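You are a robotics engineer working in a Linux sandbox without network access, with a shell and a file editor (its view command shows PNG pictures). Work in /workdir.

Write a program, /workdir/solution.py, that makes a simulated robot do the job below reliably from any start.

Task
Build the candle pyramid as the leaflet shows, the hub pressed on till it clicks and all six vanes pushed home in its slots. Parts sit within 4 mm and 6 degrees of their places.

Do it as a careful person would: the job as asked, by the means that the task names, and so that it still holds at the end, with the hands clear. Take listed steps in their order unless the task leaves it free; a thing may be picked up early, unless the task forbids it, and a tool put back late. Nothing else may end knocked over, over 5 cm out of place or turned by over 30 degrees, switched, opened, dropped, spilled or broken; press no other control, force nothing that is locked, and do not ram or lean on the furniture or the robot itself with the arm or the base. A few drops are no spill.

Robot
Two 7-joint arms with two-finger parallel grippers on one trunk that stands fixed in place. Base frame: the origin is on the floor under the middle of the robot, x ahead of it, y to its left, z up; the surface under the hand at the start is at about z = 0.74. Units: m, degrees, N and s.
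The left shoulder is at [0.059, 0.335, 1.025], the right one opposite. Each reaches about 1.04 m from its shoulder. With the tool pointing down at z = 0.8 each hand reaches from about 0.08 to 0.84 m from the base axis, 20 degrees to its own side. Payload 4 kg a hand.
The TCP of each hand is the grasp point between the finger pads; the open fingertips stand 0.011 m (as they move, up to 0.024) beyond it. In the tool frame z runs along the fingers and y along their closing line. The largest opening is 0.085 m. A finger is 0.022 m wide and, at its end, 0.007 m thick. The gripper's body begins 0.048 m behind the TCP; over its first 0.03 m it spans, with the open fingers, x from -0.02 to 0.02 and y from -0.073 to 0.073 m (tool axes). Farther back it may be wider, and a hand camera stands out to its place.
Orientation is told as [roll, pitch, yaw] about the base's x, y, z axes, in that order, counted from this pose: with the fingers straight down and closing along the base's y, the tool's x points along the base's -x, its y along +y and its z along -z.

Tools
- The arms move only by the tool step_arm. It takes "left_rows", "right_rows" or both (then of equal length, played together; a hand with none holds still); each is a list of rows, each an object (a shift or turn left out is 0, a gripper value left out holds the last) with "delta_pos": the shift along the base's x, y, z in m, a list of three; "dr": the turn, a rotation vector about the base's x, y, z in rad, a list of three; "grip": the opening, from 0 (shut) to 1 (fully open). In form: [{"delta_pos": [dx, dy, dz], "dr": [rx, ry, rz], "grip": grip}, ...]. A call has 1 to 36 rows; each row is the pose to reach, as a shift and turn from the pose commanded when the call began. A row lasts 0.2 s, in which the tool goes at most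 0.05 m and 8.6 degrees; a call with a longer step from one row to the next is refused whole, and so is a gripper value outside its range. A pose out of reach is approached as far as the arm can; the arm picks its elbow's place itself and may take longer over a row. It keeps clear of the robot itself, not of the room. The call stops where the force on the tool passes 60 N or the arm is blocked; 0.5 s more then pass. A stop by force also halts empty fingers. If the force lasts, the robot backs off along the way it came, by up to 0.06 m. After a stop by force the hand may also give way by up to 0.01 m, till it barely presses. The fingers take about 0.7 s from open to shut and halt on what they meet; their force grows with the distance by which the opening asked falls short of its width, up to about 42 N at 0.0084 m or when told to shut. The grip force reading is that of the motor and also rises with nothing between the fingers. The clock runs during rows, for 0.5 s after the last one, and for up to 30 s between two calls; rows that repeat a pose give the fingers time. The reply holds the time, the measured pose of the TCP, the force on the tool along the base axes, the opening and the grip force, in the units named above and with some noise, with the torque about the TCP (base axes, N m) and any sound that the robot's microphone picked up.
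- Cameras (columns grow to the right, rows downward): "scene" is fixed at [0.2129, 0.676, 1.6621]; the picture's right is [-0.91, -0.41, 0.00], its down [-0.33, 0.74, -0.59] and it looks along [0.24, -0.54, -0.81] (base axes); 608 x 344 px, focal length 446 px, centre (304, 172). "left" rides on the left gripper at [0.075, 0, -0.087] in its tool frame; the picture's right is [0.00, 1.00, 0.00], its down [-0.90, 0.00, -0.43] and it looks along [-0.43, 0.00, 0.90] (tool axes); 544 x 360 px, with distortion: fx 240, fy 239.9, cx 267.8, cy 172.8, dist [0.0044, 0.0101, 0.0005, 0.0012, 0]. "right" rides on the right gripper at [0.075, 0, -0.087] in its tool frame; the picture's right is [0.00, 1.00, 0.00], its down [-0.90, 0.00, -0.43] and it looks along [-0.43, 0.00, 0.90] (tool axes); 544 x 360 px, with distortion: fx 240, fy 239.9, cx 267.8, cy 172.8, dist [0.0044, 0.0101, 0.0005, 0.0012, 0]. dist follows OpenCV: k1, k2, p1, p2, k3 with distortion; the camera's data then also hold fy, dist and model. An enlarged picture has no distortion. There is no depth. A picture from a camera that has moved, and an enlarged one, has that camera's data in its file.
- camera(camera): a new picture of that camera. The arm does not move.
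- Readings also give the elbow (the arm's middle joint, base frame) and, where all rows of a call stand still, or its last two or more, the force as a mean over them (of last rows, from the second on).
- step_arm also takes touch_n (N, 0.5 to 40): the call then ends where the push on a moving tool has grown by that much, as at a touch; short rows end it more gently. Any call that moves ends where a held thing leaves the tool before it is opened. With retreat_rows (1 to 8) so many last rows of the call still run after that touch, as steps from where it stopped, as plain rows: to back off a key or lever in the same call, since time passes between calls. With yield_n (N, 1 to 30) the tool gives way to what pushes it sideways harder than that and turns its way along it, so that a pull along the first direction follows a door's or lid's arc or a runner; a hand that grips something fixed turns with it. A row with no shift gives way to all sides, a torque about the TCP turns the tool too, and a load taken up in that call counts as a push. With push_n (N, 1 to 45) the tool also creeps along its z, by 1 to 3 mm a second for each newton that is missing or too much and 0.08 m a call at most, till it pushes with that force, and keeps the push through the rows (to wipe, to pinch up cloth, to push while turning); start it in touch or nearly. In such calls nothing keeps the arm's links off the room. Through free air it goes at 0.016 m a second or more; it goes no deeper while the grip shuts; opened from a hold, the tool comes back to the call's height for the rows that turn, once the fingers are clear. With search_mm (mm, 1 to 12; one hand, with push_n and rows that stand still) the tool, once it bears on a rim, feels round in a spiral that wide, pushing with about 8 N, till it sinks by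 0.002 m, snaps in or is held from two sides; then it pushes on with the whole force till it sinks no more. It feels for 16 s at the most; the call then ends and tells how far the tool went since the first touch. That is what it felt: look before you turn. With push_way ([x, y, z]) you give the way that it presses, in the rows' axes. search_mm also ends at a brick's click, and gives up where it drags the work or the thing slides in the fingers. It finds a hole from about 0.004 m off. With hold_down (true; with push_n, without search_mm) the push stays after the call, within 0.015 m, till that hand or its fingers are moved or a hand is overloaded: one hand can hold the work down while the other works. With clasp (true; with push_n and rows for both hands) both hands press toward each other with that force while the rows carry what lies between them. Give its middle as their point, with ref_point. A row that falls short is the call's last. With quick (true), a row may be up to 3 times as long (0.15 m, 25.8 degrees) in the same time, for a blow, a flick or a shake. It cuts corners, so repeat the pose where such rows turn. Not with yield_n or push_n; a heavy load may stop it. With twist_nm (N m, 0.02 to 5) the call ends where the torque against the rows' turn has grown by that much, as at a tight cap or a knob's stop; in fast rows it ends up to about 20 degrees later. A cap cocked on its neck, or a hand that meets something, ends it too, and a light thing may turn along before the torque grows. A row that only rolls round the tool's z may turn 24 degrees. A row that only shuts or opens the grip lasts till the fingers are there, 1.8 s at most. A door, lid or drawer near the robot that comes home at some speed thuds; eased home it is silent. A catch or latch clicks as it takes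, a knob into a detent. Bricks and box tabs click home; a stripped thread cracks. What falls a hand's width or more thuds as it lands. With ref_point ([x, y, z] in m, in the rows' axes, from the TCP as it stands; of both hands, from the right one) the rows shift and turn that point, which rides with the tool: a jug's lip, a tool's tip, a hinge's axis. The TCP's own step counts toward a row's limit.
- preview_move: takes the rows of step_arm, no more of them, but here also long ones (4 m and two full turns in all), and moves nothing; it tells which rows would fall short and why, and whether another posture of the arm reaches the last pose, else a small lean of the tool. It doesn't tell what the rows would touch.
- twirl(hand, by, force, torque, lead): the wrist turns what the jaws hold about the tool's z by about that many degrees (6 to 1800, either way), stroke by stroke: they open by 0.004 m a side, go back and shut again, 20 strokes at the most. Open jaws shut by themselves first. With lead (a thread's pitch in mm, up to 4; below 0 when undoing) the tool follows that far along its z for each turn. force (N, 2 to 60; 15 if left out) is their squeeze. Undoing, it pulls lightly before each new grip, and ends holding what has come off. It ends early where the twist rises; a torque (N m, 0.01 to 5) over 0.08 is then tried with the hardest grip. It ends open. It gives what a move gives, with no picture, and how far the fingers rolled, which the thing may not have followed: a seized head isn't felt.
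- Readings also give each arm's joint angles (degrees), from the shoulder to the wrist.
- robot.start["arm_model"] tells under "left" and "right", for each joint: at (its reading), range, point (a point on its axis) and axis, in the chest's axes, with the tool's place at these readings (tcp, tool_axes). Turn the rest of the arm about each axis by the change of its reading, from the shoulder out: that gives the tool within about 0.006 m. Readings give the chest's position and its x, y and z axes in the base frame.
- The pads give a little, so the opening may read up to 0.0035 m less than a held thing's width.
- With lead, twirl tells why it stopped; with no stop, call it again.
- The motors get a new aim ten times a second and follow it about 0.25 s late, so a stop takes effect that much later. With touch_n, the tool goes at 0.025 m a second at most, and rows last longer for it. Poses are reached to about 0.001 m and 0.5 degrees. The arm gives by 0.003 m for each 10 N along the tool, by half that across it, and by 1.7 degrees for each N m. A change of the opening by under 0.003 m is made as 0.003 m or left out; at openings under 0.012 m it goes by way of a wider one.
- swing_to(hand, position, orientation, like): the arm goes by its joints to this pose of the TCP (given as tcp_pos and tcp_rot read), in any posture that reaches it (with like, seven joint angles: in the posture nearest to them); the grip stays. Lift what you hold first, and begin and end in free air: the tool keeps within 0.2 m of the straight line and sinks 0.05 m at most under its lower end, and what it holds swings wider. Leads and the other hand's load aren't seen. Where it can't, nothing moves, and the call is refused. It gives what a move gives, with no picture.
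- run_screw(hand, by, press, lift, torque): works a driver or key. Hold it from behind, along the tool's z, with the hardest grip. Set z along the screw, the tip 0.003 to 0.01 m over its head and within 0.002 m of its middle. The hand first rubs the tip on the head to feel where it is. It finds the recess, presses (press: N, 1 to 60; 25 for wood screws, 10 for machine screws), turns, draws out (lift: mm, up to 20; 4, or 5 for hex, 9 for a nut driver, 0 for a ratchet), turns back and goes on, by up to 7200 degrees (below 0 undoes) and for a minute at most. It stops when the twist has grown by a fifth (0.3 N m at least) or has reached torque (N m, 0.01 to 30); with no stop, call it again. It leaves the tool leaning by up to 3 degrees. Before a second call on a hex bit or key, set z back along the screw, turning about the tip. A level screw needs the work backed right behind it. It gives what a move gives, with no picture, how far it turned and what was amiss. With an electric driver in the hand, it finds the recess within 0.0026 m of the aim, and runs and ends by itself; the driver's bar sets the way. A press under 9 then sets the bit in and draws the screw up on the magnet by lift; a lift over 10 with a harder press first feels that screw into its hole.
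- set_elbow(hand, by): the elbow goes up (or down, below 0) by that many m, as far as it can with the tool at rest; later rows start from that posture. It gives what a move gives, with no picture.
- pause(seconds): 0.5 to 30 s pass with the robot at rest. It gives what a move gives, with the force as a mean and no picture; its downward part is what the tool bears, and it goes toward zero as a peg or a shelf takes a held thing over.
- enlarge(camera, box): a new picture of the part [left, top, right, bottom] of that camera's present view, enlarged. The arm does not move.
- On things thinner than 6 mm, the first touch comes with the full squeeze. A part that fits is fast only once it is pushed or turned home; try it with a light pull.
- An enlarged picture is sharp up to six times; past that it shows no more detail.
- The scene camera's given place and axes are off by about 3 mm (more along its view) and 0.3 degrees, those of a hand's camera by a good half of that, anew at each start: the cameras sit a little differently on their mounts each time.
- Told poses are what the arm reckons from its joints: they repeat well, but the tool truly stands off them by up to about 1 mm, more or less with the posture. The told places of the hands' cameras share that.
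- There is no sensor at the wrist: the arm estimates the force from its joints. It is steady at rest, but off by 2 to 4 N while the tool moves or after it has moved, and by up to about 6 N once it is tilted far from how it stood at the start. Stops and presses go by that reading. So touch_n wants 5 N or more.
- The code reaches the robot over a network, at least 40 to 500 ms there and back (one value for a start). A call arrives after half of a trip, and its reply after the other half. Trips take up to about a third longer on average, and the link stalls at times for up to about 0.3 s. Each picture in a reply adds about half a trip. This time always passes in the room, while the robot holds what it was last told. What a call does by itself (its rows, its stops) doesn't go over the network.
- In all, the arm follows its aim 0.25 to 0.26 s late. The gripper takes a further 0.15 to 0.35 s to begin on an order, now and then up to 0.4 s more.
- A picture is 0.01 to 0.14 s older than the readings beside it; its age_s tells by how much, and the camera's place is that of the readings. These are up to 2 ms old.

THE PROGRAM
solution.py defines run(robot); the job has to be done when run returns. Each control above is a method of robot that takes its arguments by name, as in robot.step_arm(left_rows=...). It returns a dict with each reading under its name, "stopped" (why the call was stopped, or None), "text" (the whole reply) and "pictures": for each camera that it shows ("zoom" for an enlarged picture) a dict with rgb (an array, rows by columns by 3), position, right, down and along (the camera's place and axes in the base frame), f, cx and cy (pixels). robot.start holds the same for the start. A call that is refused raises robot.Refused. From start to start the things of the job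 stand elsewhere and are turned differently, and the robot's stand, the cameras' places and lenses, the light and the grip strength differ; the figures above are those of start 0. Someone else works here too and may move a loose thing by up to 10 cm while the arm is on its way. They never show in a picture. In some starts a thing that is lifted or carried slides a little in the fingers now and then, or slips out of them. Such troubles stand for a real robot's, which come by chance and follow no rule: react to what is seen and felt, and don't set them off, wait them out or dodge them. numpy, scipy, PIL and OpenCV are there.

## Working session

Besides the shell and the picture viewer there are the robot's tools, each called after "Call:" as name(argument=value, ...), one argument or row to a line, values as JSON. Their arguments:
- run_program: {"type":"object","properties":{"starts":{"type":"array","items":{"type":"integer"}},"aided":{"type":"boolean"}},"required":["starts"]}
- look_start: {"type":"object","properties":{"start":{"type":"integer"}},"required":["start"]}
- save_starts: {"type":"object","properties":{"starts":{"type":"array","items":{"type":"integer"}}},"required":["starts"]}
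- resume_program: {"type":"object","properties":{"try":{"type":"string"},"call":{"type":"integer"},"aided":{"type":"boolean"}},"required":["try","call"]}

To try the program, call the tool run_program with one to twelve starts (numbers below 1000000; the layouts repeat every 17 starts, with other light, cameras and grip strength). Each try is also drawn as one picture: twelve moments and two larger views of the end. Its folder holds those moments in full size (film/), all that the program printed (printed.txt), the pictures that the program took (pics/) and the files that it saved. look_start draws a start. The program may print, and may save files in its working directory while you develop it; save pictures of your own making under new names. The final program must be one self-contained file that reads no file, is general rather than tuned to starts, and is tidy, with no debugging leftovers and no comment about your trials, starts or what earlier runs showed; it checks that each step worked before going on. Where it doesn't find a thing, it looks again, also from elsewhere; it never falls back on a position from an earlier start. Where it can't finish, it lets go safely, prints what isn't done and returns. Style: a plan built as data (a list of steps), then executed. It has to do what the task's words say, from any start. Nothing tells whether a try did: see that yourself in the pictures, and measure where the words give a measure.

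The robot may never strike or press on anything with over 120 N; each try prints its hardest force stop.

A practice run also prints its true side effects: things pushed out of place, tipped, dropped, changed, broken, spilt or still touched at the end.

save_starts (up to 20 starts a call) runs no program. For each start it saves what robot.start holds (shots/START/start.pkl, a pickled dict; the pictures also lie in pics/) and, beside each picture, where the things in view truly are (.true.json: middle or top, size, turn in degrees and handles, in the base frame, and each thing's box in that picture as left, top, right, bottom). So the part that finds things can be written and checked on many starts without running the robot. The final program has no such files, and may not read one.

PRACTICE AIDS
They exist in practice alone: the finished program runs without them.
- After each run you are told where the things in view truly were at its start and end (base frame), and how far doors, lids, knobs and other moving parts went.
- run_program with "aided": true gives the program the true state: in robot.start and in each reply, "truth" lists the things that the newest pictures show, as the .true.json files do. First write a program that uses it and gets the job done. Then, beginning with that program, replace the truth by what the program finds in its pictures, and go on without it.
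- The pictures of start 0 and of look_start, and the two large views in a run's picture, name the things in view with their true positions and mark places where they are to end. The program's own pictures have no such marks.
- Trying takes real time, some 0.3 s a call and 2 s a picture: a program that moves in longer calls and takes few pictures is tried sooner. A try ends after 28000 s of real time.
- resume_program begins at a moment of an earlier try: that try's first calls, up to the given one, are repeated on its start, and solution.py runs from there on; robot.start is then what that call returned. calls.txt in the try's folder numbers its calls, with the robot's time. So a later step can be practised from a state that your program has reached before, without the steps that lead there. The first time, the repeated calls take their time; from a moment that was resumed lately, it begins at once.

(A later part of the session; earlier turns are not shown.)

```bash
cd /workdir && cat src/s5_arms.py src/s6_cell.py
```

```text
# ---------------------------------------------------------------- the arms and their paths

PARK_JOINTS = np.array([-20.0, 15.0, 0.0, 65.0, 0.0, 100.0, 80.0])
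FAR = 0.04
TRUNK = Shape([block("trunk", (-300, 160), (-450, 450), (0, 910))]
              + [Lathe("trunk", [(900, 65), (1100, 65)], (60, y)) for y in (-333, 333)])


def hand_spheres(opening):
    """Spheres (x, y, z, radius) that fill the hand, its camera and the wrist."""
    y, z = opening / 2 / MM, fingertip(opening) / MM
    knuckle = [np.interp(y, (0, 23, 43), values) for values in ((56, 62, 65), (-63, -72, -83))]
    half = [(x, y + 3.7, z - back, 3.7) for x in (-7.3, 0, 7.3) for back in (3.7, 11, 19, 27, 34)]
    half += [(x, y + 9.5, z - back, 4.6) for x in (-4, 4) for back in (11, 19, 27, 35)]
    for first, last, x, radius in (((y + 8, z - 45), (13, -62), 12, 8), ((y + 22, z - 46), knuckle, 6, 12)):
        half += [(side * x, *place, radius) for side in (-1, 1) for place in np.linspace(first, last, 3)]
    half += [(0, 46, -82, 15), (0, 18, -80, 27), (8, 9, -58, 13), (-8, 9, -58, 13), (58, 26, -148, 27)]
    middle = [(80, 0, -97, 27), (55, 0, -115, 21), (58, 0, -148, 27), (-42, 0, -92, 21), (-42, 0, -110, 21)]
    middle += [(0, 0, -back, np.interp(back, (170, 280), (42, 56))) for back in range(115, 320, 28)]
    return np.array(half + [(x, -y, z, r) for x, y, z, r in half] + middle) * MM


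def load_spheres(shape, grip):
    """Points of a held thing as spheres in the tool's frame."""
    points = np.r_[shape.surface(max(0.006, shape.reach / 9))[0], shape.corners[::8]]
    return np.c_[carry(grip, points), np.full(len(points), MM)]


def placed(poses, spheres):
    """The spheres at each of the poses."""
    centres = spheres[:, :3] @ poses[:, :3, :3].transpose(0, 2, 1) + poses[:, None, :3, 3]
    return np.concatenate([centres, np.broadcast_to(spheres[:, 3:], centres.shape[:2] + (1,))], axis=2)


def box_gaps(low, high, corners):
    """The distances of boxes from the box round the corners."""
    outside = np.maximum(corners.min(axis=0) - high, low - corners.max(axis=0)).clip(0)
    return np.sqrt(np.einsum("...k,...k", outside, outside))


def gaps(spheres, things):
    """For each set of spheres the least gap to the table, the walls and the things, up to FAR."""
    centres, radii = spheres[..., :3], spheres[..., 3]
    low, high = (centres - radii[..., None]).min(axis=1), (centres + radii[..., None]).max(axis=1)
    gap = np.min([low[:, 2] - TABLE, 0.92 - high[:, 0], 0.76 - high[:, 1], 0.76 + low[:, 1]], axis=0).clip(None, FAR)
    for thing in things:
        corners = thing.corners()
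        sets = np.flatnonzero(box_gaps(low, high, corners) < gap.clip(1e-6))
        if not len(sets):
            continue
        owner, member = np.nonzero(box_gaps(centres[sets], centres[sets], corners) - radii[sets] < gap[sets, None].clip(0))
        owner = sets[owner]
        local, radius = carry(inverse(thing.pose), centres[owner, member]), radii[owner, member]
        for solid in thing.shape.solids if len(owner) else ():
            bound = box_gaps(local, local, solid.corners)
            close = bound - radius < gap[owner]
            if close.any():
                distance = np.maximum(solid.distance(local[close]), np.where(bound[close] > 0, bound[close], -1))
                np.minimum.at(gap, owner[close], distance - radius[close])
    return gap


def swing_and_twist(pose):
    """A tool's orientation as a lean from straight down and a turn about itself."""
    swing = unit(np.cross(-UP, pose[:3, 2])) * np.radians(angle(-UP, pose[:3, 2]))
    return swing, heading((spin(-swing) @ pose @ FINGERS_DOWN)[:3, 0])


def path(start, goal, vias=(), winding=0, stride=0.04):
    """Poses from the start to the goal, two for each row. A via is a point and the share of the turn done there."""
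    (swing, twist), (last_swing, last_twist) = swing_and_twist(start), swing_and_twist(goal)
    lean, roll = last_swing - swing, wrapped(last_twist - twist) + 360 * winding
    stations, steps = [np.r_[start[:3, 3], 0], *vias, np.r_[goal[:3, 3], 1]], []
    for a, b in zip(stations, stations[1:]):
        turning = (abs(roll) + np.degrees(length(lean))) * (b[3] - a[3])
        rows = int(np.ceil(max(length(b[:3] - a[:3]) / stride, turning / (200 * stride), 1e-6)))
        steps += [np.linspace(a, b, 2 * rows + 1)[1:], [b, b]]
    steps = np.concatenate(steps[:-1])
    poses = spins(swing + steps[:, 3:] * lean) @ spins(np.radians(twist + steps[:, 3:] * roll) * UP) @ FINGERS_DOWN
    poses[:, :3, 3] = steps[:, :3]
    return poses


class Arm:
    """One arm: its kinematics, its latest readings, and what it holds at which pose in the tool's frame."""

    def __init__(self, start, side):
        model, chest = start["arm_model"][side], shift(*start["chest position"])
        chest[:3, :3] = Rotation.from_matrix(np.transpose(start["chest axes"])).as_matrix()
        tool = shift(*model["tcp"])
        tool[:3, :3] = Rotation.from_matrix(np.transpose(model["tool_axes"])).as_matrix()
        self.side, self.sign, self.tool = side, 1 if side == "left" else -1, chest @ tool
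        self.zero, self.limits = np.radians(model["at"]), np.radians(model["range"])
        self.points, self.axes = carry(chest, model["point"]), unit(model["axis"]) @ chest[:3, :3].T
        self.twists = np.zeros((7, 4, 4))
        self.twists[:, :3, :3] = np.cross(np.eye(3), self.axes[:, None])
        self.twists[:, :3, 3] = np.cross(self.points, self.axes)
        self.park = self.posture(np.radians(PARK_JOINTS))[0]
        self.held, self.grip, self.width, self.camera_error = None, np.eye(4), 0.0, np.eye(4)
        self.read(start)
        self.lens = start["pictures"][side]
        self.mount = inverse(self.pose) @ camera_pose(self.lens)

    def read(self, reply):
        rotation = Rotation.from_euler("xyz", reply[self.side + "_tcp_rot"], degrees=True).as_rotvec()
        self.pose = moved(FINGERS_DOWN, reply[self.side + "_tcp_pos"], rotation)
        self.joints = np.radians(reply[self.side + "_joint angles"])
        self.opening = float(np.clip(reply[self.side + "_gripper_width"], 0, WIDEST))
        self.force = np.array(reply[self.side + "_ft_force"])
        if self.held:
            self.held.pose = self.pose @ self.grip

    def posture(self, joints):
        """The tool's pose, and a point and the direction of each joint's axis."""
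        change = (joints - self.zero)[:, None, None]
        links = np.eye(4) + np.sin(change) * self.twists + (1 - np.cos(change)) * (self.twists @ self.twists)
        for k in range(1, 7):
            links[k] = links[k - 1] @ links[k]
        points = (links[:, :3, :3] @ self.points[..., None])[..., 0] + links[:, :3, 3]
        return links[6] @ self.tool, points, (links[:, :3, :3] @ self.axes[..., None])[..., 0]

    def follow(self, joints, poses):
        """The last joint angles and the links' spheres along a path, or None where the arm cannot follow it."""
        tool, points, axes = self.posture(joints)
        low, high = np.minimum(self.limits[:, 0] + 0.09, joints), np.maximum(self.limits[:, 1] - 0.09, joints)
        track = []
        for pose in poses:
            turning = pose[:3, :3] @ tool[:3, :3].T
            error = np.concatenate([pose[:3, 3] - tool[:3, 3], (turning - turning.T)[[2, 0, 1], [1, 2, 0]] / 2])
            lever = tool[:3, 3] - points
            slopes = np.hstack([axes[:, [1, 2, 0]] * lever[:, [2, 0, 1]] - axes[:, [2, 0, 1]] * lever[:, [1, 2, 0]], axes])
            joints = joints + slopes @ np.linalg.solve(slopes.T @ slopes + 1e-5 * np.eye(6), error)
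            tool, points, axes = self.posture(joints)
            if (joints < low - 0.01).any() or (joints > high + 0.01).any() or length(pose[:3, 3] - tool[:3, 3]) > 0.01:
                return None
            track.append(points)
        return joints, self.link_spheres(np.array(track))

    @staticmethod
    def link_spheres(points):
        """Generous spheres round the upper arm and the forearm, for each set of joint points."""
        centres = np.concatenate([np.linspace(points[:, 2], points[:, 3], 4, axis=1),
                                  np.linspace(points[:, 3], points[:, 5], 6, axis=1)], axis=1)
        return np.concatenate([centres, np.full(centres.shape[:2] + (1,), 0.065)], axis=2)

    def outline(self, opening=None):
        """The spheres of the hand and of what it holds, in the tool's frame."""
        hand = hand_spheres(self.opening if opening is None else opening)
        return np.r_[hand, load_spheres(self.held.shape, self.grip)] if self.held else hand

    def body_at(self, pose, joints):
        """The spheres of the whole arm."""
        links = self.link_spheres(self.posture(joints)[1][None])
        return np.concatenate([placed(pose[None], self.outline()), links], axis=1)[0]

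    def body(self):
        return self.body_at(self.pose, self.joints)

    def strain(self, poses):
        """How awkward tool poses are for this arm with its elbow up: 0 is easy, above 3 hardly possible."""
        shoulder, elbow, wrist = self.points[[1, 3, 5]]
        upper, fore, along = length(elbow - shoulder), length(wrist - elbow), poses[:, :3, 2]
        wrists = poses[:, :3, 3] - along * length(self.tool[:3, 3] - wrist)
        out, reach = unit(wrists - shoulder), np.linalg.norm(wrists - shoulder, axis=1, keepdims=True)
        cosine = np.clip((upper ** 2 + reach ** 2 - fore ** 2) / (2 * upper * reach), -1, 1)
        elbows = shoulder + upper * (cosine * out + np.sqrt(1 - cosine ** 2) * unit(UP - out * out[:, 2:]))
        forearm = unit(wrists - elbows)
        bend = np.degrees(np.arccos(np.clip(np.sum(forearm * along, axis=1), -1, 1)))
        roll = np.degrees(np.arctan2(np.sum(forearm * poses[:, :3, 1], axis=1), np.sum(forearm * poses[:, :3, 0], axis=1)))
        return (((reach[:, 0] - 0.5) / 0.2) ** 6 + ((bend - 65) / 42) ** 6 + np.exp(-((180 - np.abs(roll)) / 20) ** 2) * 3
                + (np.maximum(0.1 - self.sign * wrists[:, 1], 0) / 0.3) ** 2 + 0.5 * (1 + along[:, 2]))


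class Route:
    """A path that an arm can follow, the joint angles at its end, and its cost."""

    def __init__(self, poses, joints, cost):
        self.poses, self.joints, self.cost = poses, joints, cost


def between_bodies(spheres, body):
    """For each set of spheres the least gap to another body of spheres, up to twice FAR."""
    gap = np.full(len(spheres), 2 * FAR)
    reach = np.r_[body[:, :3] - body[:, 3:], body[:, :3] + body[:, 3:]]
    owner, member = np.nonzero(box_gaps(spheres[..., :3], spheres[..., :3], reach) - spheres[..., 3] < 2 * FAR)
    near = spheres[owner, member]
    np.minimum.at(gap, owner, (cdist(body[:, :3], near[:, :3]) - body[:, 3:]).min(axis=0) - near[:, 3])
    return gap


def find_route(arm, start, joints, goal, outline, things, other):
    """The best of some paths that keep the arm and its load off the things and off the other arm's body."""
    things, other = [*things, Thing("trunk", np.eye(4), TRUNK)], other[other[:, 3] > 0.004]

    def room(poses):
        spheres = placed(poses, outline)
        return np.minimum(gaps(spheres, things), between_bodies(spheres[:, ::-2], other) - 0.01)

    a, b, ends, ways = start[:3, 3], goal[:3, 3], room(np.array([start, goal])), [[]]
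    for level in np.arange(max(a[2], b[2]), max(a[2], b[2], 1.2) + 0.05, 0.045):
        first, last = np.r_[a[:2], level, 0], np.r_[b[:2], level, 1]
        inner = np.r_[0.38, (a[1] + b[1]) / 2 + 0.08 * arm.sign, level, 0.5]
        ways += [[first, last], [first, inner, last], [first, inner * [1, 1, 1, 0], inner * [1, 1, 1, 2], last]]
    roll = wrapped(swing_and_twist(goal)[1] - swing_and_twist(start)[1])
    paths = [path(start, goal, vias, winding) for winding in (0, -np.sign(roll)) for vias in ways]
    best, failures = None, 0
    for poses in sorted(paths, key=len):
        if failures > 14 or (best and best.cost < 0.01 * len(poses)):
            break
        steps = np.linalg.norm(np.diff(poses[:, :3], axis=0, prepend=start[None, :3]) * [0.1, 0.1, 0.1, 1], axis=(1, 2))
        gone = np.cumsum(steps)
        needed = np.minimum(np.minimum(ends[0] + 0.1 * gone, ends[1] + 0.1 * (gone[-1] - gone)) - 0.004, 0.012)
        gap = room(poses)
        cost = 0.01 * len(poses) + 0.06 * np.sum((1 - gap / FAR) ** 2)
        if (gap < needed).any() or (best and cost >= best.cost):
            continue
        followed = arm.follow(joints, poses)
        if followed and gaps(followed[1], things[:-1]).min() > 0.005 and between_bodies(followed[1], other).min() > 0.01:
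            best = Route(poses, followed[0], cost)
        else:
            failures += 1
    return best


# ---------------------------------------------------------------- moving and looking

# Places of the left camera for a look over the whole table (x, y, z, yaw, lean); the right one mirrors them.
SURVEY = [(0.48, 0.55, 1.22, 90, 25), (0.48, 0.2, 1.22, 90, 25), (0.54, 0.25, 1.2, 30, 5), (0.33, 0.22, 1.22, 0, 5)]
# Yaw and lean of the looks at the base from which the cameras' errors on their mounts are found.
CALIBRATION = [(0, 0), (90, 35), (120, 0), (240, 0)]
FURNITURE = ("leaflet", "post tray", "vane tray", "base")
SEEN = 0.3


def leaning(yaw, lean):
    """The tool's orientation at that yaw, with the fingers leant toward the camera's side."""
    return turn("z", yaw) @ FINGERS_DOWN @ turn("y", lean)


def backed(pose, distance):
    """The tool drawn back along its fingers."""
    return pose @ shift(0, 0, -distance)


class Cell:
    """The two arms, and the things on the table as far as they have been seen."""

    def __init__(self, robot):
        self.robot = robot
        self.arms = [Arm(robot.start, side) for side in ("left", "right")]
        self.things, self.decoys, self.gains = [], [], {}

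    def call(self, name, **arguments):
        try:
            reply = getattr(self.robot, name)(**arguments)
        except self.robot.Refused as refusal:
            raise Trouble(f"{name} was refused: {refusal}") from None
        for arm in self.arms:
            if arm.side + "_tcp_pos" in reply:
                arm.read(reply)
        return reply

    def other(self, arm):
        return self.arms[arm is self.arms[0]]

    def first(self, kind):
        return next(thing for thing in self.things if thing.kind == kind)

    def without(self, *things):
        return [thing for thing in self.things if thing not in things]

    def relocate(self, thing, pose):
        """Moves a thing in the model, with all that it carries."""
        change, thing.pose = pose @ inverse(thing.pose), pose
        for rider in self.things:
            if rider.host is thing:
                self.relocate(rider, change @ rider.pose)

    # ---- moving

    def step(self, moves, **options):
        """One call of rows, given as poses for each arm that moves."""
        rows = {arm.side + "_rows": [dict(zip(("delta_pos", "dr"), np.array(between(arm.pose, pose)).tolist()))
                                     for pose in poses] for arm, poses in moves.items()}
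        return self.call("step_arm", **rows, **options)

    def play(self, arm, poses):
        """Follows a path through free air."""
        poses = [*poses[1::2], poses[-1]]
        for first in range(0, len(poses), 21):
            chunk = poses[first:first + 21]
            stop = self.step({arm: chunk})["stopped"]
            by, rotation = between(arm.pose, chunk[-1])
            if stop or length(by) > 0.008 or length(rotation) > 0.06:
                raise Trouble(f"the {arm.side} hand did not get through: {stop}")

    def slide(self, arm, goal, stride=0.015, **options):
        """Goes straight to a pose nearby, and tells whether something stopped the hand."""
        return bool(self.step({arm: [*path(arm.pose, goal, stride=stride)[1::2], goal]}, **options)["stopped"])

    def route(self, arm, goal):
        return find_route(arm, arm.pose, arm.joints, goal, arm.outline(), self.without(arm.held), self.other(arm).body())

    def travel(self, arm, goal):
        route = self.route(arm, goal)
        if not route:
            raise Trouble(f"the {arm.side} hand finds no free way")
        self.play(arm, route.poses)

    def set_fingers(self, arm, opening):
        self.call("step_arm", **{arm.side + "_rows": [{"grip": float(min(opening / WIDEST, 1))}]})

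    def park(self, arm):
        """Takes the hand out of the way, and the arm back to a posture that leaves all joints room."""
        if length(arm.pose[:3, 3] - arm.park[:3, 3]) > 0.01:
            goals = [arm.park, moved(arm.pose, arm.park[:3, 3] - arm.pose[:3, 3]), moved(arm.pose, UP * (1.12 - arm.pose[2, 3]))]
            route = next(filter(None, (self.route(arm, goal) for goal in goals)), None)
            if not route:
                raise Trouble(f"the {arm.side} hand finds no way out")
            self.play(arm, route.poses)
        if np.abs(np.degrees(arm.joints) - PARK_JOINTS).max() > 25:
            self.swing_home(arm)

    def swing_home(self, arm):
        angles = Rotation.from_matrix((arm.park @ FINGERS_DOWN)[:3, :3]).as_euler("xyz", degrees=True)
        self.call("swing_to", hand=arm.side, position=arm.park[:3, 3].tolist(), orientation=angles.tolist(),
                  like=PARK_JOINTS.tolist())

    # ---- looking

    def look(self, arm, points=None):
        """A picture of the hand's camera, enlarged round the points."""
        size = np.array(arm.lens["rgb"].shape[1::-1])
        low, high = np.zeros(2), size
        if points is not None:
            local = carry(inverse(arm.pose @ arm.mount), points)
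            pixels = np.clip([arm.lens["cx"], arm.lens["cy"]] + arm.lens["f"] * local[:, :2] / local[:, 2:].clip(0.02), 0, size)
            span = size * np.clip(np.max((np.ptp(pixels, axis=0) + 24) / size), 1 / 6, 1)
            low = np.clip((pixels.min(axis=0) + pixels.max(axis=0) - span) / 2, 0, size - span)
            high = low + span
        reply = self.call("enlarge", camera=arm.side, box=[int(round(edge)) for edge in (*low, *high)])
        return View(reply["pictures"]["zoom"], arm.side, arm.camera_error, arm.pose, arm.opening)

    def aimed(self, arm, target, distance, yaw, lean):
        """The tool's pose from which the camera sees the target clear of the fingers."""
        camera = leaning(yaw, lean) @ arm.mount
        return moved(leaning(yaw, lean), target - distance * unit(camera[:3, 2] - 0.3 * camera[:3, 1]) - camera[:3, 3])

    def look_round(self, thing, margin):
        """Two close views of a thing from different sides."""
        middle, others, views = thing.middle(), self.without(thing), []
        arm = min((arm for arm in self.arms if not arm.held), key=lambda arm: length(arm.points[1] - middle))
        self.park(self.other(arm))
        distances = np.array([0.17, 0.24, 0.32]) + thing.shape.reach
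        poses = np.array([self.aimed(arm, middle, *setting)
                          for setting in itertools.product(distances, range(0, 360, 30), (-25, -5, 45))])
        eyes = (poses @ arm.mount)[:, :3, 3]
        spots = carry(thing.pose, thing.shape.surface(thing.shape.reach / 3)[0])
        fixed = (arm.strain(poses) + 5 * np.linalg.norm(eyes - middle, axis=1)
                 + 100 * (gaps(placed(poses, arm.outline()), self.things) < 0.025))
        for k in np.argsort(fixed)[:60]:
            fixed[k] += 4 * hidden(spots, eyes[k], others).mean()
        for _ in range(2):
            costs = fixed + [length(between(arm.pose, pose)[1]) / 3 for pose in poses]
            for view in views:
                costs += 8 * (unit(eyes - middle) @ unit(view.camera[:3, 3] - middle) - 0.75).clip(0) / 0.25
            route = next(filter(None, (self.route(arm, poses[k]) for k in np.argsort(costs)[:12])), None)
            if not route:
                raise Trouble(f"no camera gets near the {thing.kind}")
            self.play(arm, route.poses)
            views.append(self.look(arm, np.concatenate([thing.corners() + offset for offset in np.r_[np.eye(3), -np.eye(3)] * margin])))
        return views

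    def overview(self):
        """Wide views of the whole table by each hand that is free."""
        views = []
        for arm in self.arms:
            self.park(arm)
        for arm in self.arms:
            if not arm.held:
                self.set_fingers(arm, WIDEST)
                own = []
                for x, y, z, yaw, lean in SURVEY:
                    pose = leaning(arm.sign * yaw, lean)
                    route = self.route(arm, moved(pose, [x, arm.sign * y, z] - (pose @ arm.mount)[:3, 3]))
                    if route:
                        self.play(arm, route.poses)
                        own.append(self.look(arm))
                self.park(arm)
                self.gains.setdefault(arm.side, white_balance(own))
                views += own
        return views

    def measure(self, thing, views, loose, reach=0.005):
        """Fits a thing anew, and tells whether it was there."""
        match = fit(thing.shape, thing.pose, views, loose, self.without(thing), reach)
        if match.quality >= SEEN:
            self.relocate(thing, match.pose)
        return match.quality >= SEEN

    def spot(self, kind, views):
        """Adds the likeliest thing of a kind that the views show and that is not known yet."""
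        guesses = search(kind, views, self.gains, self.things + self.decoys)
        if not guesses:
            raise Trouble(f"no {kind} is to be seen")
        thing = Thing(kind, guesses[0][0])
        if kind in FURNITURE:
            fits = [fit(thing.shape, pose, views, freedom([4, 4, 0.5], [0.1, 0.1, 2], pose), self.things, 0.012)
                    for pose, _ in guesses[:6]]
            thing.pose = max(fits, key=lambda match: match.quality).pose
        thing.sure = kind in FURNITURE
        self.things.append(thing)
        self.things += [Thing(name, thing.pose @ pose, host=thing) for name, pose in KEPT.get(kind, ())]
        return thing

    def inspect(self, thing):
        """Finds out from close by how a loose thing lies. One that is not there is struck from the model."""
        views, others = self.look_round(thing, 0.02), self.without(thing)
        guesses = [pose for pose, _ in search(thing.kind, views, self.gains, others)]
        match = guesses and identify(thing.kind, guesses, views, others)
        if not match or match.quality < SEEN:
            self.things.remove(thing)
            self.decoys.append(thing)
            raise Trouble(f"the {thing.kind} is not where it was")
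        thing.pose, thing.sure = match.pose, True

    def calibrate(self, views):
        """Finds each camera's error on its mount from looks at the base, and corrects the views for it."""
        base, looks = self.first("base"), {}
        for arm in self.arms:
            looks[arm.side] = []
            for yaw, lean in CALIBRATION:
                route = self.route(arm, self.aimed(arm, base.middle(), 0.38, arm.sign * yaw, lean))
                if route:
                    self.play(arm, route.poses)
                    looks[arm.side].append(self.look(arm, base.corners()))
            self.park(arm)
        base.pose, errors = mounting_errors(base.pose, looks)
        for arm in self.arms:
            arm.camera_error = errors[arm.side]
        for view in views:
            view.camera = view.told @ errors[view.side]

    def survey(self):
        """Finds all that is on the table."""
        for arm in self.arms:
            self.slide(arm, moved(arm.pose, UP * max(1.08 - arm.pose[2, 3], 0)), stride=0.04)
            self.swing_home(arm)
        views, self.things = self.overview(), []
        for kind in (*FURNITURE, "hub", "turntable", "tree", "skep"):
            self.spot(kind, views)
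        self.calibrate(views)
        for thing in self.things:
            if thing.kind in KEPT:
                self.measure(thing, views, freedom([2, 2, 0.5], [0.1, 0.1, 1], thing.pose))
```

```bash
cd /workdir && cat src/s7_job.py; cat dev/wrap.py dev/x2.py build.py
```

```text
# ---------------------------------------------------------------- grasps and seats

Grasp = collections.namedtuple("Grasp", "pose width cost")
Step = collections.namedtuple("Step", "kind host seats depth force")


def along_axis(height, width, depth, leans, cost=0.0):
    """Grasps across a round part at a height of its axis, which lies that deep beyond the TCP."""
    return [Grasp(backed(shift(0, 0, height * MM) @ leaning(0, lean), depth * MM), width * MM, cost + abs(lean) / 45)
            for lean in leans]


def by_faces(x, y, slope, cost=0.0):
    """A grasp of a vane by its faces, from its wide end's side and with the camera toward the tang."""
    pose = shift(x * MM, y * MM, 0) @ turn("z", slope - 90) @ turn("x", -90) @ FINGERS_DOWN
    return Grasp(backed(pose, 5 * MM), 3 * MM, cost)


SLANTS = (-75, -60, -45, -30, -15, 0, 15, 30, 45, 60, 75)
GRASPS = {
    "turntable": along_axis(165, 6, 10, (0, -20, 20)) + along_axis(120, 6, 14, (-60, -45, 45, 60), 1),
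    "tree": along_axis(49, 32, 10, SLANTS),
    "skep": along_axis(22, 28, 14, SLANTS[2:-2]) + along_axis(22, 28, 17, (-75, -60, 60, 75)),
    "post": along_axis(144, 17, 5, (0,)) + along_axis(110, 14, 21, (-60, 60, 75, 90), 1),
    "candle": along_axis(48, 14, 10, (0, -12, -24, 12)) + along_axis(50, 14, 22, (-75, -60, 60, 75), 1),
    "cross": [Grasp(backed(shift(0, 0, 5.5 * MM) @ leaning(45, 0), depth * MM), 44 * MM, cost)
              for depth, cost in ((13, 0), (18, 1))],
    "hub": along_axis(34.5, 18, 14, (0,)) + along_axis(38, 18, 16, (-60, -45, 45, 60), 1),
    "vane": [by_faces(84, 14, 50), by_faces(86, 13, 38, 0.5), by_faces(82, 14, 62, 0.5)],
}

ROUND = [turn("z", yaw) for yaw in range(0, 360, 15)]


def both_ends(poses, height):
    return poses + [pose @ shift(0, 0, height * MM) @ turn("x", 180) for pose in poses]


# The turns that leave the grasped place of a part as it was.
SYMMETRIES = {"post": both_ends(ROUND, POST_LENGTH), "cross": both_ends(ROUND[::6], CROSS_TOP),
              "vane": both_ends(ROUND[:1], 0)}


def round_seats(radius, count, first, height):
    return [shift(x * MM, y * MM, height * MM) for x, y in ring(radius, count, first)]


POST_FOOT = POST_SOCKET_TOP - TENON
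FIGURE_SEATS = round_seats(FIGURE_CIRCLE, 2, 0, FIGURE_SOCKET_TOP - PEG)

# The leaflet's steps: the part, what takes it, its seats there, how deep it goes in, and the push that sends it home.
PLAN = [
    Step("turntable", "base", round_seats(0, 1, 0, BEARING_TOP - DISC_LOW), DISC_LOW * MM, 10),
    Step("tree", "turntable", FIGURE_SEATS, PEG * MM, 0),
    Step("skep", "turntable", FIGURE_SEATS, PEG * MM, 0),
    *4 * [Step("post", "base", round_seats(POST_CIRCLE, 4, 0, POST_FOOT), TENON * MM, 15)],
    Step("cross", "base", round_seats(0, 1, 0, POST_FOOT + POST_LENGTH - TENON), 48 * MM, 15),
    *4 * [Step("candle", "base", round_seats(CUP_CIRCLE, 4, 45, 18), 16 * MM, 10)],
    Step("hub", "turntable", round_seats(0, 1, 0, SHAFT_TOP - 18), 18 * MM, 40),
    *6 * [Step("vane", "hub", [slot_frame(k) @ shift(-TANG * MM) for k in range(6)], TANG * MM, 45)],
]

APPROACH, LIFT, HOVER = 0.07, 0.035, 0.02
ROOM_TO_GRASP, ROOM_TO_LET_GO = 0.018, 0.01


def cheapest_clear(arm, tools, costs, openings, ways_out, things):
    """Yields the indices and costs of tool poses at which the hand is clear, as well as on its ways out."""
    costs = costs + arm.strain(tools)
    order = [k for k in np.argsort(costs) if costs[k] < 12]
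    for first in range(0, len(order), 60):
        batch = order[first:first + 60]
        spheres = np.concatenate([placed(np.array([tools[k], *ways_out(k)]), hand_spheres(openings[k])) for k in batch])
        gap = gaps(spheres, things).reshape(len(batch), -1).min(axis=1)
        found = sorted(zip(costs[batch] + 2 * (1 - gap / 0.008).clip(0), batch, gap))
        yield from ((k, cost) for cost, k, room in found if room > 0.0005)


class Builder(Cell):
    """Picks the parts up and builds them in."""

    def free_seats(self, step):
        host = self.first(step.host)
        taken = [thing.pose[:3, 3] for thing in self.things if thing.built and thing.host is host and thing.kind != "turntable"]
        return [seat for seat in step.seats if all(length((host.pose @ seat)[:3, 3] - place) > 0.008 for place in taken)]

    def rotor(self):
        return [thing for thing in self.things if thing.built and thing.kind in ("hub", "vane")]

    def way_out(self, step, seat):
        """The direction in which a part comes out of its seat."""
        return (self.first("hub").pose @ seat)[:3, 0] if step.kind == "vane" else UP

    def placements(self, arm, step, grasp, seats, things):
        """Yields the seats, with their costs, at which the hand is clear while it holds a part so."""
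        tools = self.first(step.host).pose @ np.array(seats) @ grasp.pose

        def ways_out(k):
            return [moved(tools[k], self.way_out(step, seats[k]) * (step.depth + HOVER) * share) for share in (0.5, 1)] + [
                backed(tools[k], APPROACH * share) for share in (0.3, 0.6, 1)]

        openings = np.full(len(tools), grasp.width + ROOM_TO_LET_GO)
        for k, cost in cheapest_clear(arm, tools, np.zeros(len(tools)), openings, ways_out, things):
            yield seats[k], cost

    def choices(self, step, part):
        """All ways in which a part may sit, and what is then in the way. The hub can be turned to suit a vane."""
        if step.kind == "vane":
            return [yaw @ step.seats[0] @ own for yaw in ROUND for own in SYMMETRIES["vane"]], self.without(part, *self.rotor())
        turns = {"turntable": ROUND[::6], "hub": ROUND[::4]}.get(step.kind) or SYMMETRIES.get(step.kind, ROUND)
        return [seat @ own for seat in self.free_seats(step) for own in turns], self.without(part)

    def way_to_seat(self, arm, step, grasp, seats, things, start, joints, other):
        """The seat for a part held so, the route to the pose in front of it, and their cost."""
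        outline = np.r_[hand_spheres(grasp.width), load_spheres(SHAPES[step.kind], inverse(grasp.pose))]
        for seat, cost in itertools.islice(self.placements(arm, step, grasp, seats, things), 6):
            tool = self.first(step.host).pose @ seat @ grasp.pose
            hover = moved(tool, self.way_out(step, seat) * (step.depth + HOVER))
            route = find_route(arm, start, joints, hover, outline, things, other)
            if route and self.can_follow(arm, route.joints, [hover, tool, backed(tool, APPROACH)]):
                return seat, route, cost + route.cost
        return None

    def can_follow(self, arm, joints, corners):
        """The joint angles after straight moves from corner to corner, if the arm can make them."""
        followed = arm.follow(joints, np.concatenate([path(a, b) for a, b in zip(corners, corners[1:])]))
        return followed if followed and gaps(followed[1], self.things).min() > 0 else None

    def pick_plans(self, arm, step, parts):
        """Yields ways to grasp one of the parts from which it can also be built in."""
        turns, options = SYMMETRIES.get(step.kind, ROUND), []
        for grasp in GRASPS[step.kind]:
            _, cost = next(self.placements(arm, step, grasp, *self.choices(step, parts[0])), (None, 20))
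            options += [(part, grasp._replace(pose=own @ grasp.pose), grasp.cost + cost) for part in parts for own in turns]
        tools = np.array([part.pose @ grasp.pose for part, grasp, _ in options])
        openings = [grasp.width + ROOM_TO_GRASP for _, grasp, _ in options]
        parked = self.other(arm).body_at(self.other(arm).park, np.radians(PARK_JOINTS))

        def ways_out(k):
            return [backed(tools[k], APPROACH * share) for share in (0.3, 0.6, 1)] + [moved(tools[k], UP * LIFT)]

        found = cheapest_clear(arm, tools, np.array([cost for *_, cost in options]), openings, ways_out, self.things)
        for k, cost in itertools.islice(found, 12):
            (part, grasp, _), near, lifted = options[k], backed(tools[k], APPROACH), moved(tools[k], UP * LIFT)
            route = find_route(arm, arm.pose, arm.joints, near, hand_spheres(openings[k]), self.things, parked)
            after = route and self.can_follow(arm, route.joints, [near, tools[k], lifted])
            onward = after and self.way_to_seat(arm, step, grasp, *self.choices(step, part), lifted, after[0], parked)
            if onward:
                yield cost + route.cost + onward[2], arm, part, grasp

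    def fetch(self, step):
        """Picks up a part for the step, and returns the arm that holds it."""
        parts = [thing for thing in self.things if thing.kind == step.kind and not thing.built]
        parts = parts or [self.spot(step.kind, self.overview())]
        for part in parts:
            if not part.sure:
                self.inspect(part)
        plans = [plan for arm in self.arms for plan in itertools.islice(self.pick_plans(arm, step, parts), 2)]
        if not plans:
            raise Trouble(f"no grasp of the {step.kind} is free")
        _, arm, part, grasp = min(plans, key=lambda plan: plan[0])
        self.park(self.other(arm))
        self.grasp(arm, part, grasp)
        self.slide(arm, moved(arm.pose, UP * LIFT), stride=0.008)
        self.check_hold(arm)
        return arm

    def grasp(self, arm, part, grasp):
        self.set_fingers(arm, grasp.width + ROOM_TO_GRASP)
        self.travel(arm, backed(part.pose @ grasp.pose, APPROACH))
        loose = freedom([2.5, 2.5, 1], [2, 2, 2], shift(*part.middle()))
        if not self.measure(part, [self.look(arm, part.corners())], loose, 0.007):
            part.sure = False
            raise Trouble(f"the {part.kind} is not where it was")
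        tool = part.pose @ grasp.pose
        self.slide(arm, backed(tool, 0.6 * APPROACH))
        if self.slide(arm, tool, touch_n=10) and length(arm.pose[:3, 3] - tool[:3, 3]) > 0.003:
            part.sure = False
            raise Trouble(f"something is in the way of the fingers at the {part.kind}")
        self.set_fingers(arm, 0)
        arm.held, arm.grip, arm.width, part.host = part, inverse(grasp.pose), grasp.width, None
        self.check_hold(arm)

    def check_hold(self, arm):
        if not max(arm.width - 0.006, 0.0012) < arm.opening < arm.width + 0.005:
            part, arm.held = arm.held, None
            self.things.remove(part)
            raise Trouble(f"the {part.kind} is not in the fingers")

    def sight(self, arm, host, seat):
        """Measures the held part and what takes it in one picture."""
        part, place = arm.held, host.pose @ seat
        around = carry(place, [(x, y, 0.01) for x, y in ring(0.04 if part.shape.reach < 0.05 else 0.08, 8)])
        views = [self.look(arm, np.r_[part.corners(), around])]
        in_hand = freedom([2.5, 0.5, 2.5], [1.5, 4, 2], backed(arm.pose, -0.012))
        if not self.measure(part, views, in_hand, 0.007):
            raise Trouble(f"the {part.kind} is not seen in the fingers")
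        arm.grip = inverse(arm.pose) @ part.pose
        if part.kind == "hub":
            cross, base = self.first("cross"), self.first("base")
            match = fit(cross.shape, cross.pose, views, freedom([2, 2, 0.5], [0.3, 0.3, 1], cross.pose), self.without(cross))
            self.relocate(base, moved(base.pose, match.pose[:3, 3] - cross.pose[:3, 3]))
        elif not self.measure(host, views, self.play_of(host)):
            raise Trouble(f"the {host.kind} is not where it was")

    @staticmethod
    def play_of(host):
        if host.kind == "base":
            return freedom([2, 2, 0.5], [0.1, 0.1, 1], host.pose)
        return freedom([1, 1, 0.5], [2, 2, 5], host.pose)

    def true_up(self, turntable):
        """Measures how the turntable is turned."""
        views = self.look_round(turntable, 0.005)
        start = aligned(turntable.pose, UP)
        match = fit_turned("turntable", start, views, lambda pose: self.play_of(turntable), self.without(turntable), 0.006)
        if match.quality < SEEN:
            raise Trouble("the turntable is not where it was")
        self.relocate(turntable, match.pose)
        cross = self.first("cross")
        if cross.built:
            self.measure(cross, views, freedom([1, 1, 1], [0.5, 0.5, 1], cross.pose))

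    def bring(self, arm, step):
        """Carries the held part to a free seat, sights both, and returns the seat."""
        for _ in range(3):
            grasp = Grasp(inverse(arm.grip), arm.width, 0)
            way = self.way_to_seat(arm, step, grasp, *self.choices(step, arm.held), arm.pose, arm.joints, self.other(arm).body())
            if not way:
                raise Trouble(f"there is no free way for the {step.kind}")
            self.play(arm, way[1].poses)
            self.check_hold(arm)
            self.sight(arm, self.first(step.host), way[0])
            by, rotation = between(grasp.pose, inverse(arm.grip))
            if length(by) < 0.005 and length(rotation) < 0.1:
                return way[0]
        raise Trouble(f"the {step.kind} keeps sliding in the fingers")

    def thread(self, arm, tool):
        """Slips the cross over the tip of the shaft and leads it down to the posts."""
        turntable, cross = self.first("turntable"), arm.held
        self.measure(turntable, [self.look(arm, turntable.corners())], self.play_of(turntable))
        tip = carry(turntable.pose, UP * SHAFT_TOP * MM)
        over = moved(tool, tip - carry(tool @ arm.grip, cross.shape.middle) + UP * CROSS_TOP * MM / 2)
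        self.slide(arm, moved(over, UP * 0.004))
        if self.slide(arm, moved(over, -UP * 0.008), stride=0.003, touch_n=6):
            raise Trouble("the cross does not go over the shaft")
        return self.slide(arm, moved(tool, UP * 0.016), stride=0.005, touch_n=8)

    def lower(self, arm, step, seat):
        """Lowers the held part into its seat, and tells whether it got there."""
        tool = self.first(step.host).pose @ seat @ inverse(arm.grip)
        if step.kind == "cross":
            self.thread(arm, tool)
        else:
            self.slide(arm, moved(tool, UP * (step.depth + 0.004)))
        self.slide(arm, moved(tool, UP * (-0.006 if step.force else 0.0005)), stride=0.003, touch_n=8)
        note("touch", step.kind, (arm.pose[:3, 3] - tool[:3, 3]) / MM)
        if step.force:
            reply = self.step({arm: [arm.pose] * 8}, push_n=step.force, push_way=[0, 0, -1])
            note("pushed", step.kind, (arm.pose[:3, 3] - tool[:3, 3]) / MM, {k: v for k, v in reply.items() if "left" not in k and "right" not in k and k not in ("text", "pictures")} if step.kind == "hub" else "")
        return True

    def build_in(self, arm, step):
        part, host = arm.held, self.first(step.host)
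        seat = self.bring(arm, step)
        self.lower(arm, step, seat)
        self.sight(arm, host, seat)
        note("held at", show(inverse(host.pose @ seat) @ part.pose))
        self.set_fingers(arm, arm.width + ROOM_TO_LET_GO)
        arm.held = None
        self.slide(arm, backed(arm.pose, APPROACH))
        self.measure(part, [self.look(arm, part.corners())], freedom([1, 1, 2], [2, 2, 2], part.pose))
        note("left at", show(inverse(host.pose @ seat) @ part.pose))
        part.host, part.built = host, True

    def carry_out(self, step):
        if step.host == "turntable":
            self.true_up(self.first("turntable"))
        for attempt in range(3):
            try:
                arm = self.fetch(step)
                break
            except Trouble:
                if attempt == 2:
                    raise
        self.build_in(arm, step)


def run(robot):
    builder = Builder(robot)
    builder.survey()
    for step in PLAN:
        builder.carry_out(step)


# ================= dev wrapper
import pickle, time, os, traceback
np.set_printoptions(precision=2, suppress=True, linewidth=200)
_T0 = time.process_time(); _S = dict(calls=0, t=0.0, views=0, fits=[], robot=None)
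def note(*a):
    with open('log.txt', 'a') as f: print(f"[{_S['calls']} {_S['t']:.0f}s c{time.process_time()-_T0:.0f}]", *a, file=f)
def show(T): return f"{T[:3,3]*1000} tilt {angle(T[:3,2],UP):.1f}@{heading(T[:3,2]):.0f} yaw {heading(T[:3,0]):.1f}"
def _kind(shape): return next((k for k, v in SHAPES.items() if v is shape), '?')
_call = Cell.call
def _logged_call(self, name, **a):
    _S['calls'] += 1
    r = _call(self, name, **a); _S['t'] = r.get('time', _S['t']); _S['last'] = {**_S['last'], **r}
    if name != 'enlarge':
        sides = [s for s in ('left', 'right') if s + '_rows' in a or a.get('hand') == s]
        opts = {k: v for k, v in a.items() if not k.endswith('_rows') and k not in ('position', 'orientation', 'like', 'push_way')}
        snd = [l for l in r['text'].splitlines() if any(w in l.lower() for w in ('sound', 'click', 'thud', 'heard', 'felt', 'search'))]
        for s in sides:
            rows = a.get(s + '_rows', [])
            note('.', name, s, len(rows), rows[0].get('grip', '') if rows else '', opts or '', r[s + '_tcp_pos'], r[s + '_tcp_rot'], 'F', r[s + '_ft_force'], 'w', r[s + '_gripper_width'], 'q', np.round(r[s + '_joint angles']).astype(int), (r['stopped'] or '')[:90], *snd)
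    return r
Cell.call = _logged_call
_look = Cell.look
def _logged_look(self, arm, points=None):
    v = _look(self, arm, points); v.n = _S['calls']; v.truth = _S['last'].get('truth'); return v
Cell.look = _logged_look
def _keep(tag, kind, start, m, views, others):
    by, ro = between(start, m.pose); c = SHAPES[kind].middle
    note(tag, kind, 'q %.2f n %d' % (m.quality, m.count), 'views', [v.n for v in views], 'moved', (carry(m.pose, c) - carry(start, c)) * 1000, np.degrees(ro), '->', show(m.pose))
    _S['fits'].append(dict(tag=tag, kind=kind, start=start, pose=m.pose, q=m.quality, call=_S['calls'], others=[(t.kind, t.pose) for t in others if t.kind in SHAPES],
        views=[dict(n=v.n, side=v.side, camera=v.camera, told=v.told, f=v.f, centre=v.centre, tool=v.hand.pose, opening=v.opening) for v in views]))
_depth = [0]
def _wrapfit(name):
    f = globals()[name]
    def g(*a, **k):
        _depth[0] += 1
        try: m = f(*a, **k)
        finally: _depth[0] -= 1
        if not _depth[0]:
            if name == 'fit': _keep(name, _kind(a[0]), a[1], m, a[2], a[4] if len(a) > 4 else ())
            elif name == 'identify': _keep(name, a[0], a[1][0], m, a[2], a[3])
            elif name == 'fit_turned': _keep(name, a[0], a[1], m, a[2], a[4])
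            else: note(name, show(m[0]), {s: np.r_[e[:3, 3] * 1000, np.degrees(between(np.eye(4), e)[1])] for s, e in m[1].items()})
        return m
    globals()[name] = g
for _n in ('fit', 'identify', 'fit_turned', 'mounting_errors'): _wrapfit(_n)
_search = search
def search(kind, views, gains, known):
    r = _search(kind, views, gains, known); note('search', kind, len(r), *(['%.2f' % r[0][1], show(r[0][0])] if r else [])); return r
_Trouble_init = Trouble.__init__
def _trouble(self, *a): Exception.__init__(self, *a); note('TROUBLE', *a)
Trouble.__init__ = _trouble
def _state(b):
    ix = lambda t: b.things.index(t) if t in b.things else None
    return dict(start=_S['start'], gains=b.gains, call=_S['calls'], things=[dict(kind=t.kind, pose=t.pose, host=ix(t.host), built=t.built, sure=t.sure) for t in b.things],
                arms=[dict(held=ix(a.held), grip=a.grip, width=a.width, camera_error=a.camera_error) for a in b.arms], reading={k: v for k, v in _S['last'].items() if k not in ('pictures', 'truth')})
def _restore(b, st):
    b.gains = st['gains']; b.things = [Thing(t['kind'], t['pose']) for t in st['things']]
    for t, d in zip(b.things, st['things']): t.host, t.built, t.sure = None if d['host'] is None else b.things[d['host']], d['built'], d['sure']
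    for a, d in zip(b.arms, st['arms']):
        a.held, a.grip, a.width, a.camera_error = None if d['held'] is None else b.things[d['held']], d['grip'], d['width'], d['camera_error']; a.read(st['reading'])
_carry_out = Builder.carry_out
def _logged_step(self, step):
    pickle.dump(_state(self), open(f"state_{_S['calls']}.pkl", 'wb')); note('===== STEP', step.kind)
    if step.kind == STOP_AT: raise SystemExit
    return _carry_out(self, step)
Builder.carry_out = _logged_step
class _Proxy:
    def __init__(s, robot, start): s._r, s.start = robot, start
    def __getattr__(s, n): return getattr(s._r, n)
_run = run
def run(robot):
    global PLAN
    _S['start'] = _S['last'] = robot.start
    if RESUME:
        st = pickle.load(open(RESUME, 'rb')); _S['start'] = st['start']; _S['calls'] = st['call']; _S['last'] = st['reading']
        robot = _Proxy(robot, st['start']); Cell.survey = lambda self: _restore(self, st)
        if SKIP: PLAN = PLAN[sum(t['built'] for t in st['things']):]
    try: _run(robot)
    except SystemExit: pass
    except Exception: note(traceback.format_exc()); print(traceback.format_exc().splitlines()[-1][-150:])
    finally: pickle.dump(_S['fits'], open('fits.pkl', 'wb')); note('END')

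def mark(b): pickle.dump(_state(b), open(f"state_{_S['calls']}.pkl", 'wb'))
def vane_try(self, step):
    note('===== STEP vane'); hub, table = self.first('hub'), self.first('turntable')
    arm = self.fetch(step); holder = self.other(arm); vane = arm.held
    grasp = Grasp(inverse(arm.grip), arm.width, 0)
    seat, route, cost = self.way_to_seat(arm, step, grasp, *self.choices(step, vane), arm.pose, arm.joints, holder.body())
    station = heading((hub.pose @ seat)[:3, 0]); note('station', station, cost, show(hub.pose @ seat @ grasp.pose @ FINGERS_DOWN))
    slot = min(self.free_seats(step), key=lambda s: abs(wrapped(station - heading((hub.pose @ s)[:3, 0]))))
    by = wrapped(station - heading((hub.pose @ slot)[:3, 0]))
    knob = GRASPS['hub'][0]
    tools = np.array([upright(*hub.pose[:3, 3], station + side - by) @ knob.pose for side in (90, -90)])
    note('strain', holder.strain(tools), by)
    self.set_fingers(holder, 0.036); self.travel(holder, backed(tools[0], 0.05))
    self.measure(hub, [self.look(holder, hub.corners())], freedom([2, 2, 0.5], [0.5, 0.5, 2], hub.pose))
    tool = upright(*hub.pose[:3, 3], station + 90 - by) @ knob.pose
    self.slide(holder, backed(tool, 0.03)); self.slide(holder, tool, touch_n=8); self.set_fingers(holder, 0)
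    self.slide(holder, moved(holder.pose, 0, UP * np.radians(by)), stride=0.03)
    self.relocate(table, moved(table.pose, 0, UP * np.radians(by)))
    self.measure(hub, [self.look(holder, hub.corners())], freedom([2, 2, 0.5], [0.5, 0.5, 2], hub.pose))
    seats = [slot @ own for own in SYMMETRIES['vane']]
    seat, route, cost = self.way_to_seat(arm, step, grasp, seats, self.without(vane), arm.pose, arm.joints, holder.body())
    self.play(arm, route.poses)
    def both(tag):
        out = []
        for a in (arm, holder):
            v = [self.look(a, np.r_[hub.corners(), vane.corners()])]
            mv = fit(vane.shape, vane.pose, v, freedom([2.5, 0.5, 2.5], [1.5, 4, 2], backed(arm.pose, -0.012)), self.without(vane), 0.007)
            mh = fit(hub.shape, hub.pose, v, freedom([1.5, 1.5, 1], [0.5, 0.5, 2], hub.pose), self.without(hub), 0.005)
            rel = inverse(mh.pose @ seat) @ mv.pose; note(tag, a.side, 'rel', rel[:3, 3] * 1000, np.degrees(between(np.eye(4), rel)[1])); out.append((mv, mh))
        vane.pose, hub.pose = out[0][0].pose, out[0][1].pose; arm.grip = inverse(arm.pose) @ vane.pose
    both('hover')
    out = (hub.pose @ seat)[:3, 0]
    for d in (0.026, 0.023):
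        self.slide(arm, moved(hub.pose @ seat @ inverse(arm.grip), out * d)); both('near')
    mark(self)
    tool = hub.pose @ seat @ inverse(arm.grip)
    self.slide(arm, moved(tool, out * 0.0), stride=0.002, touch_n=6); note('touch', carry(inverse(hub.pose @ seat), vane.pose[:3, 3]) * 1000); both('touch')
    mark(self)
    raise SystemExit
Builder.carry_out = vane_try
"""build.py [final] [resume=PATH] [stop=KIND] [extra=FILE]"""
import sys,glob,os
a=dict(x.split('=') if '=' in x else (x,1) for x in sys.argv[1:])
s=''.join(open(f).read() for f in sorted(glob.glob('/workdir/src/s*.py')))
if 'final' not in a:
    s+=f"\nRESUME={os.path.abspath(a['resume']) if 'resume' in a else None!r}\nSTOP_AT={a.get('stop')!r}\nSKIP=True\n"+open('/workdir/dev/wrap.py').read()
    if 'extra' in a: s+=open(a['extra']).read()
compile(s,'solution.py','exec'); open('/workdir/solution.py','w').write(s); print(len(s.splitlines()),'lines')
```

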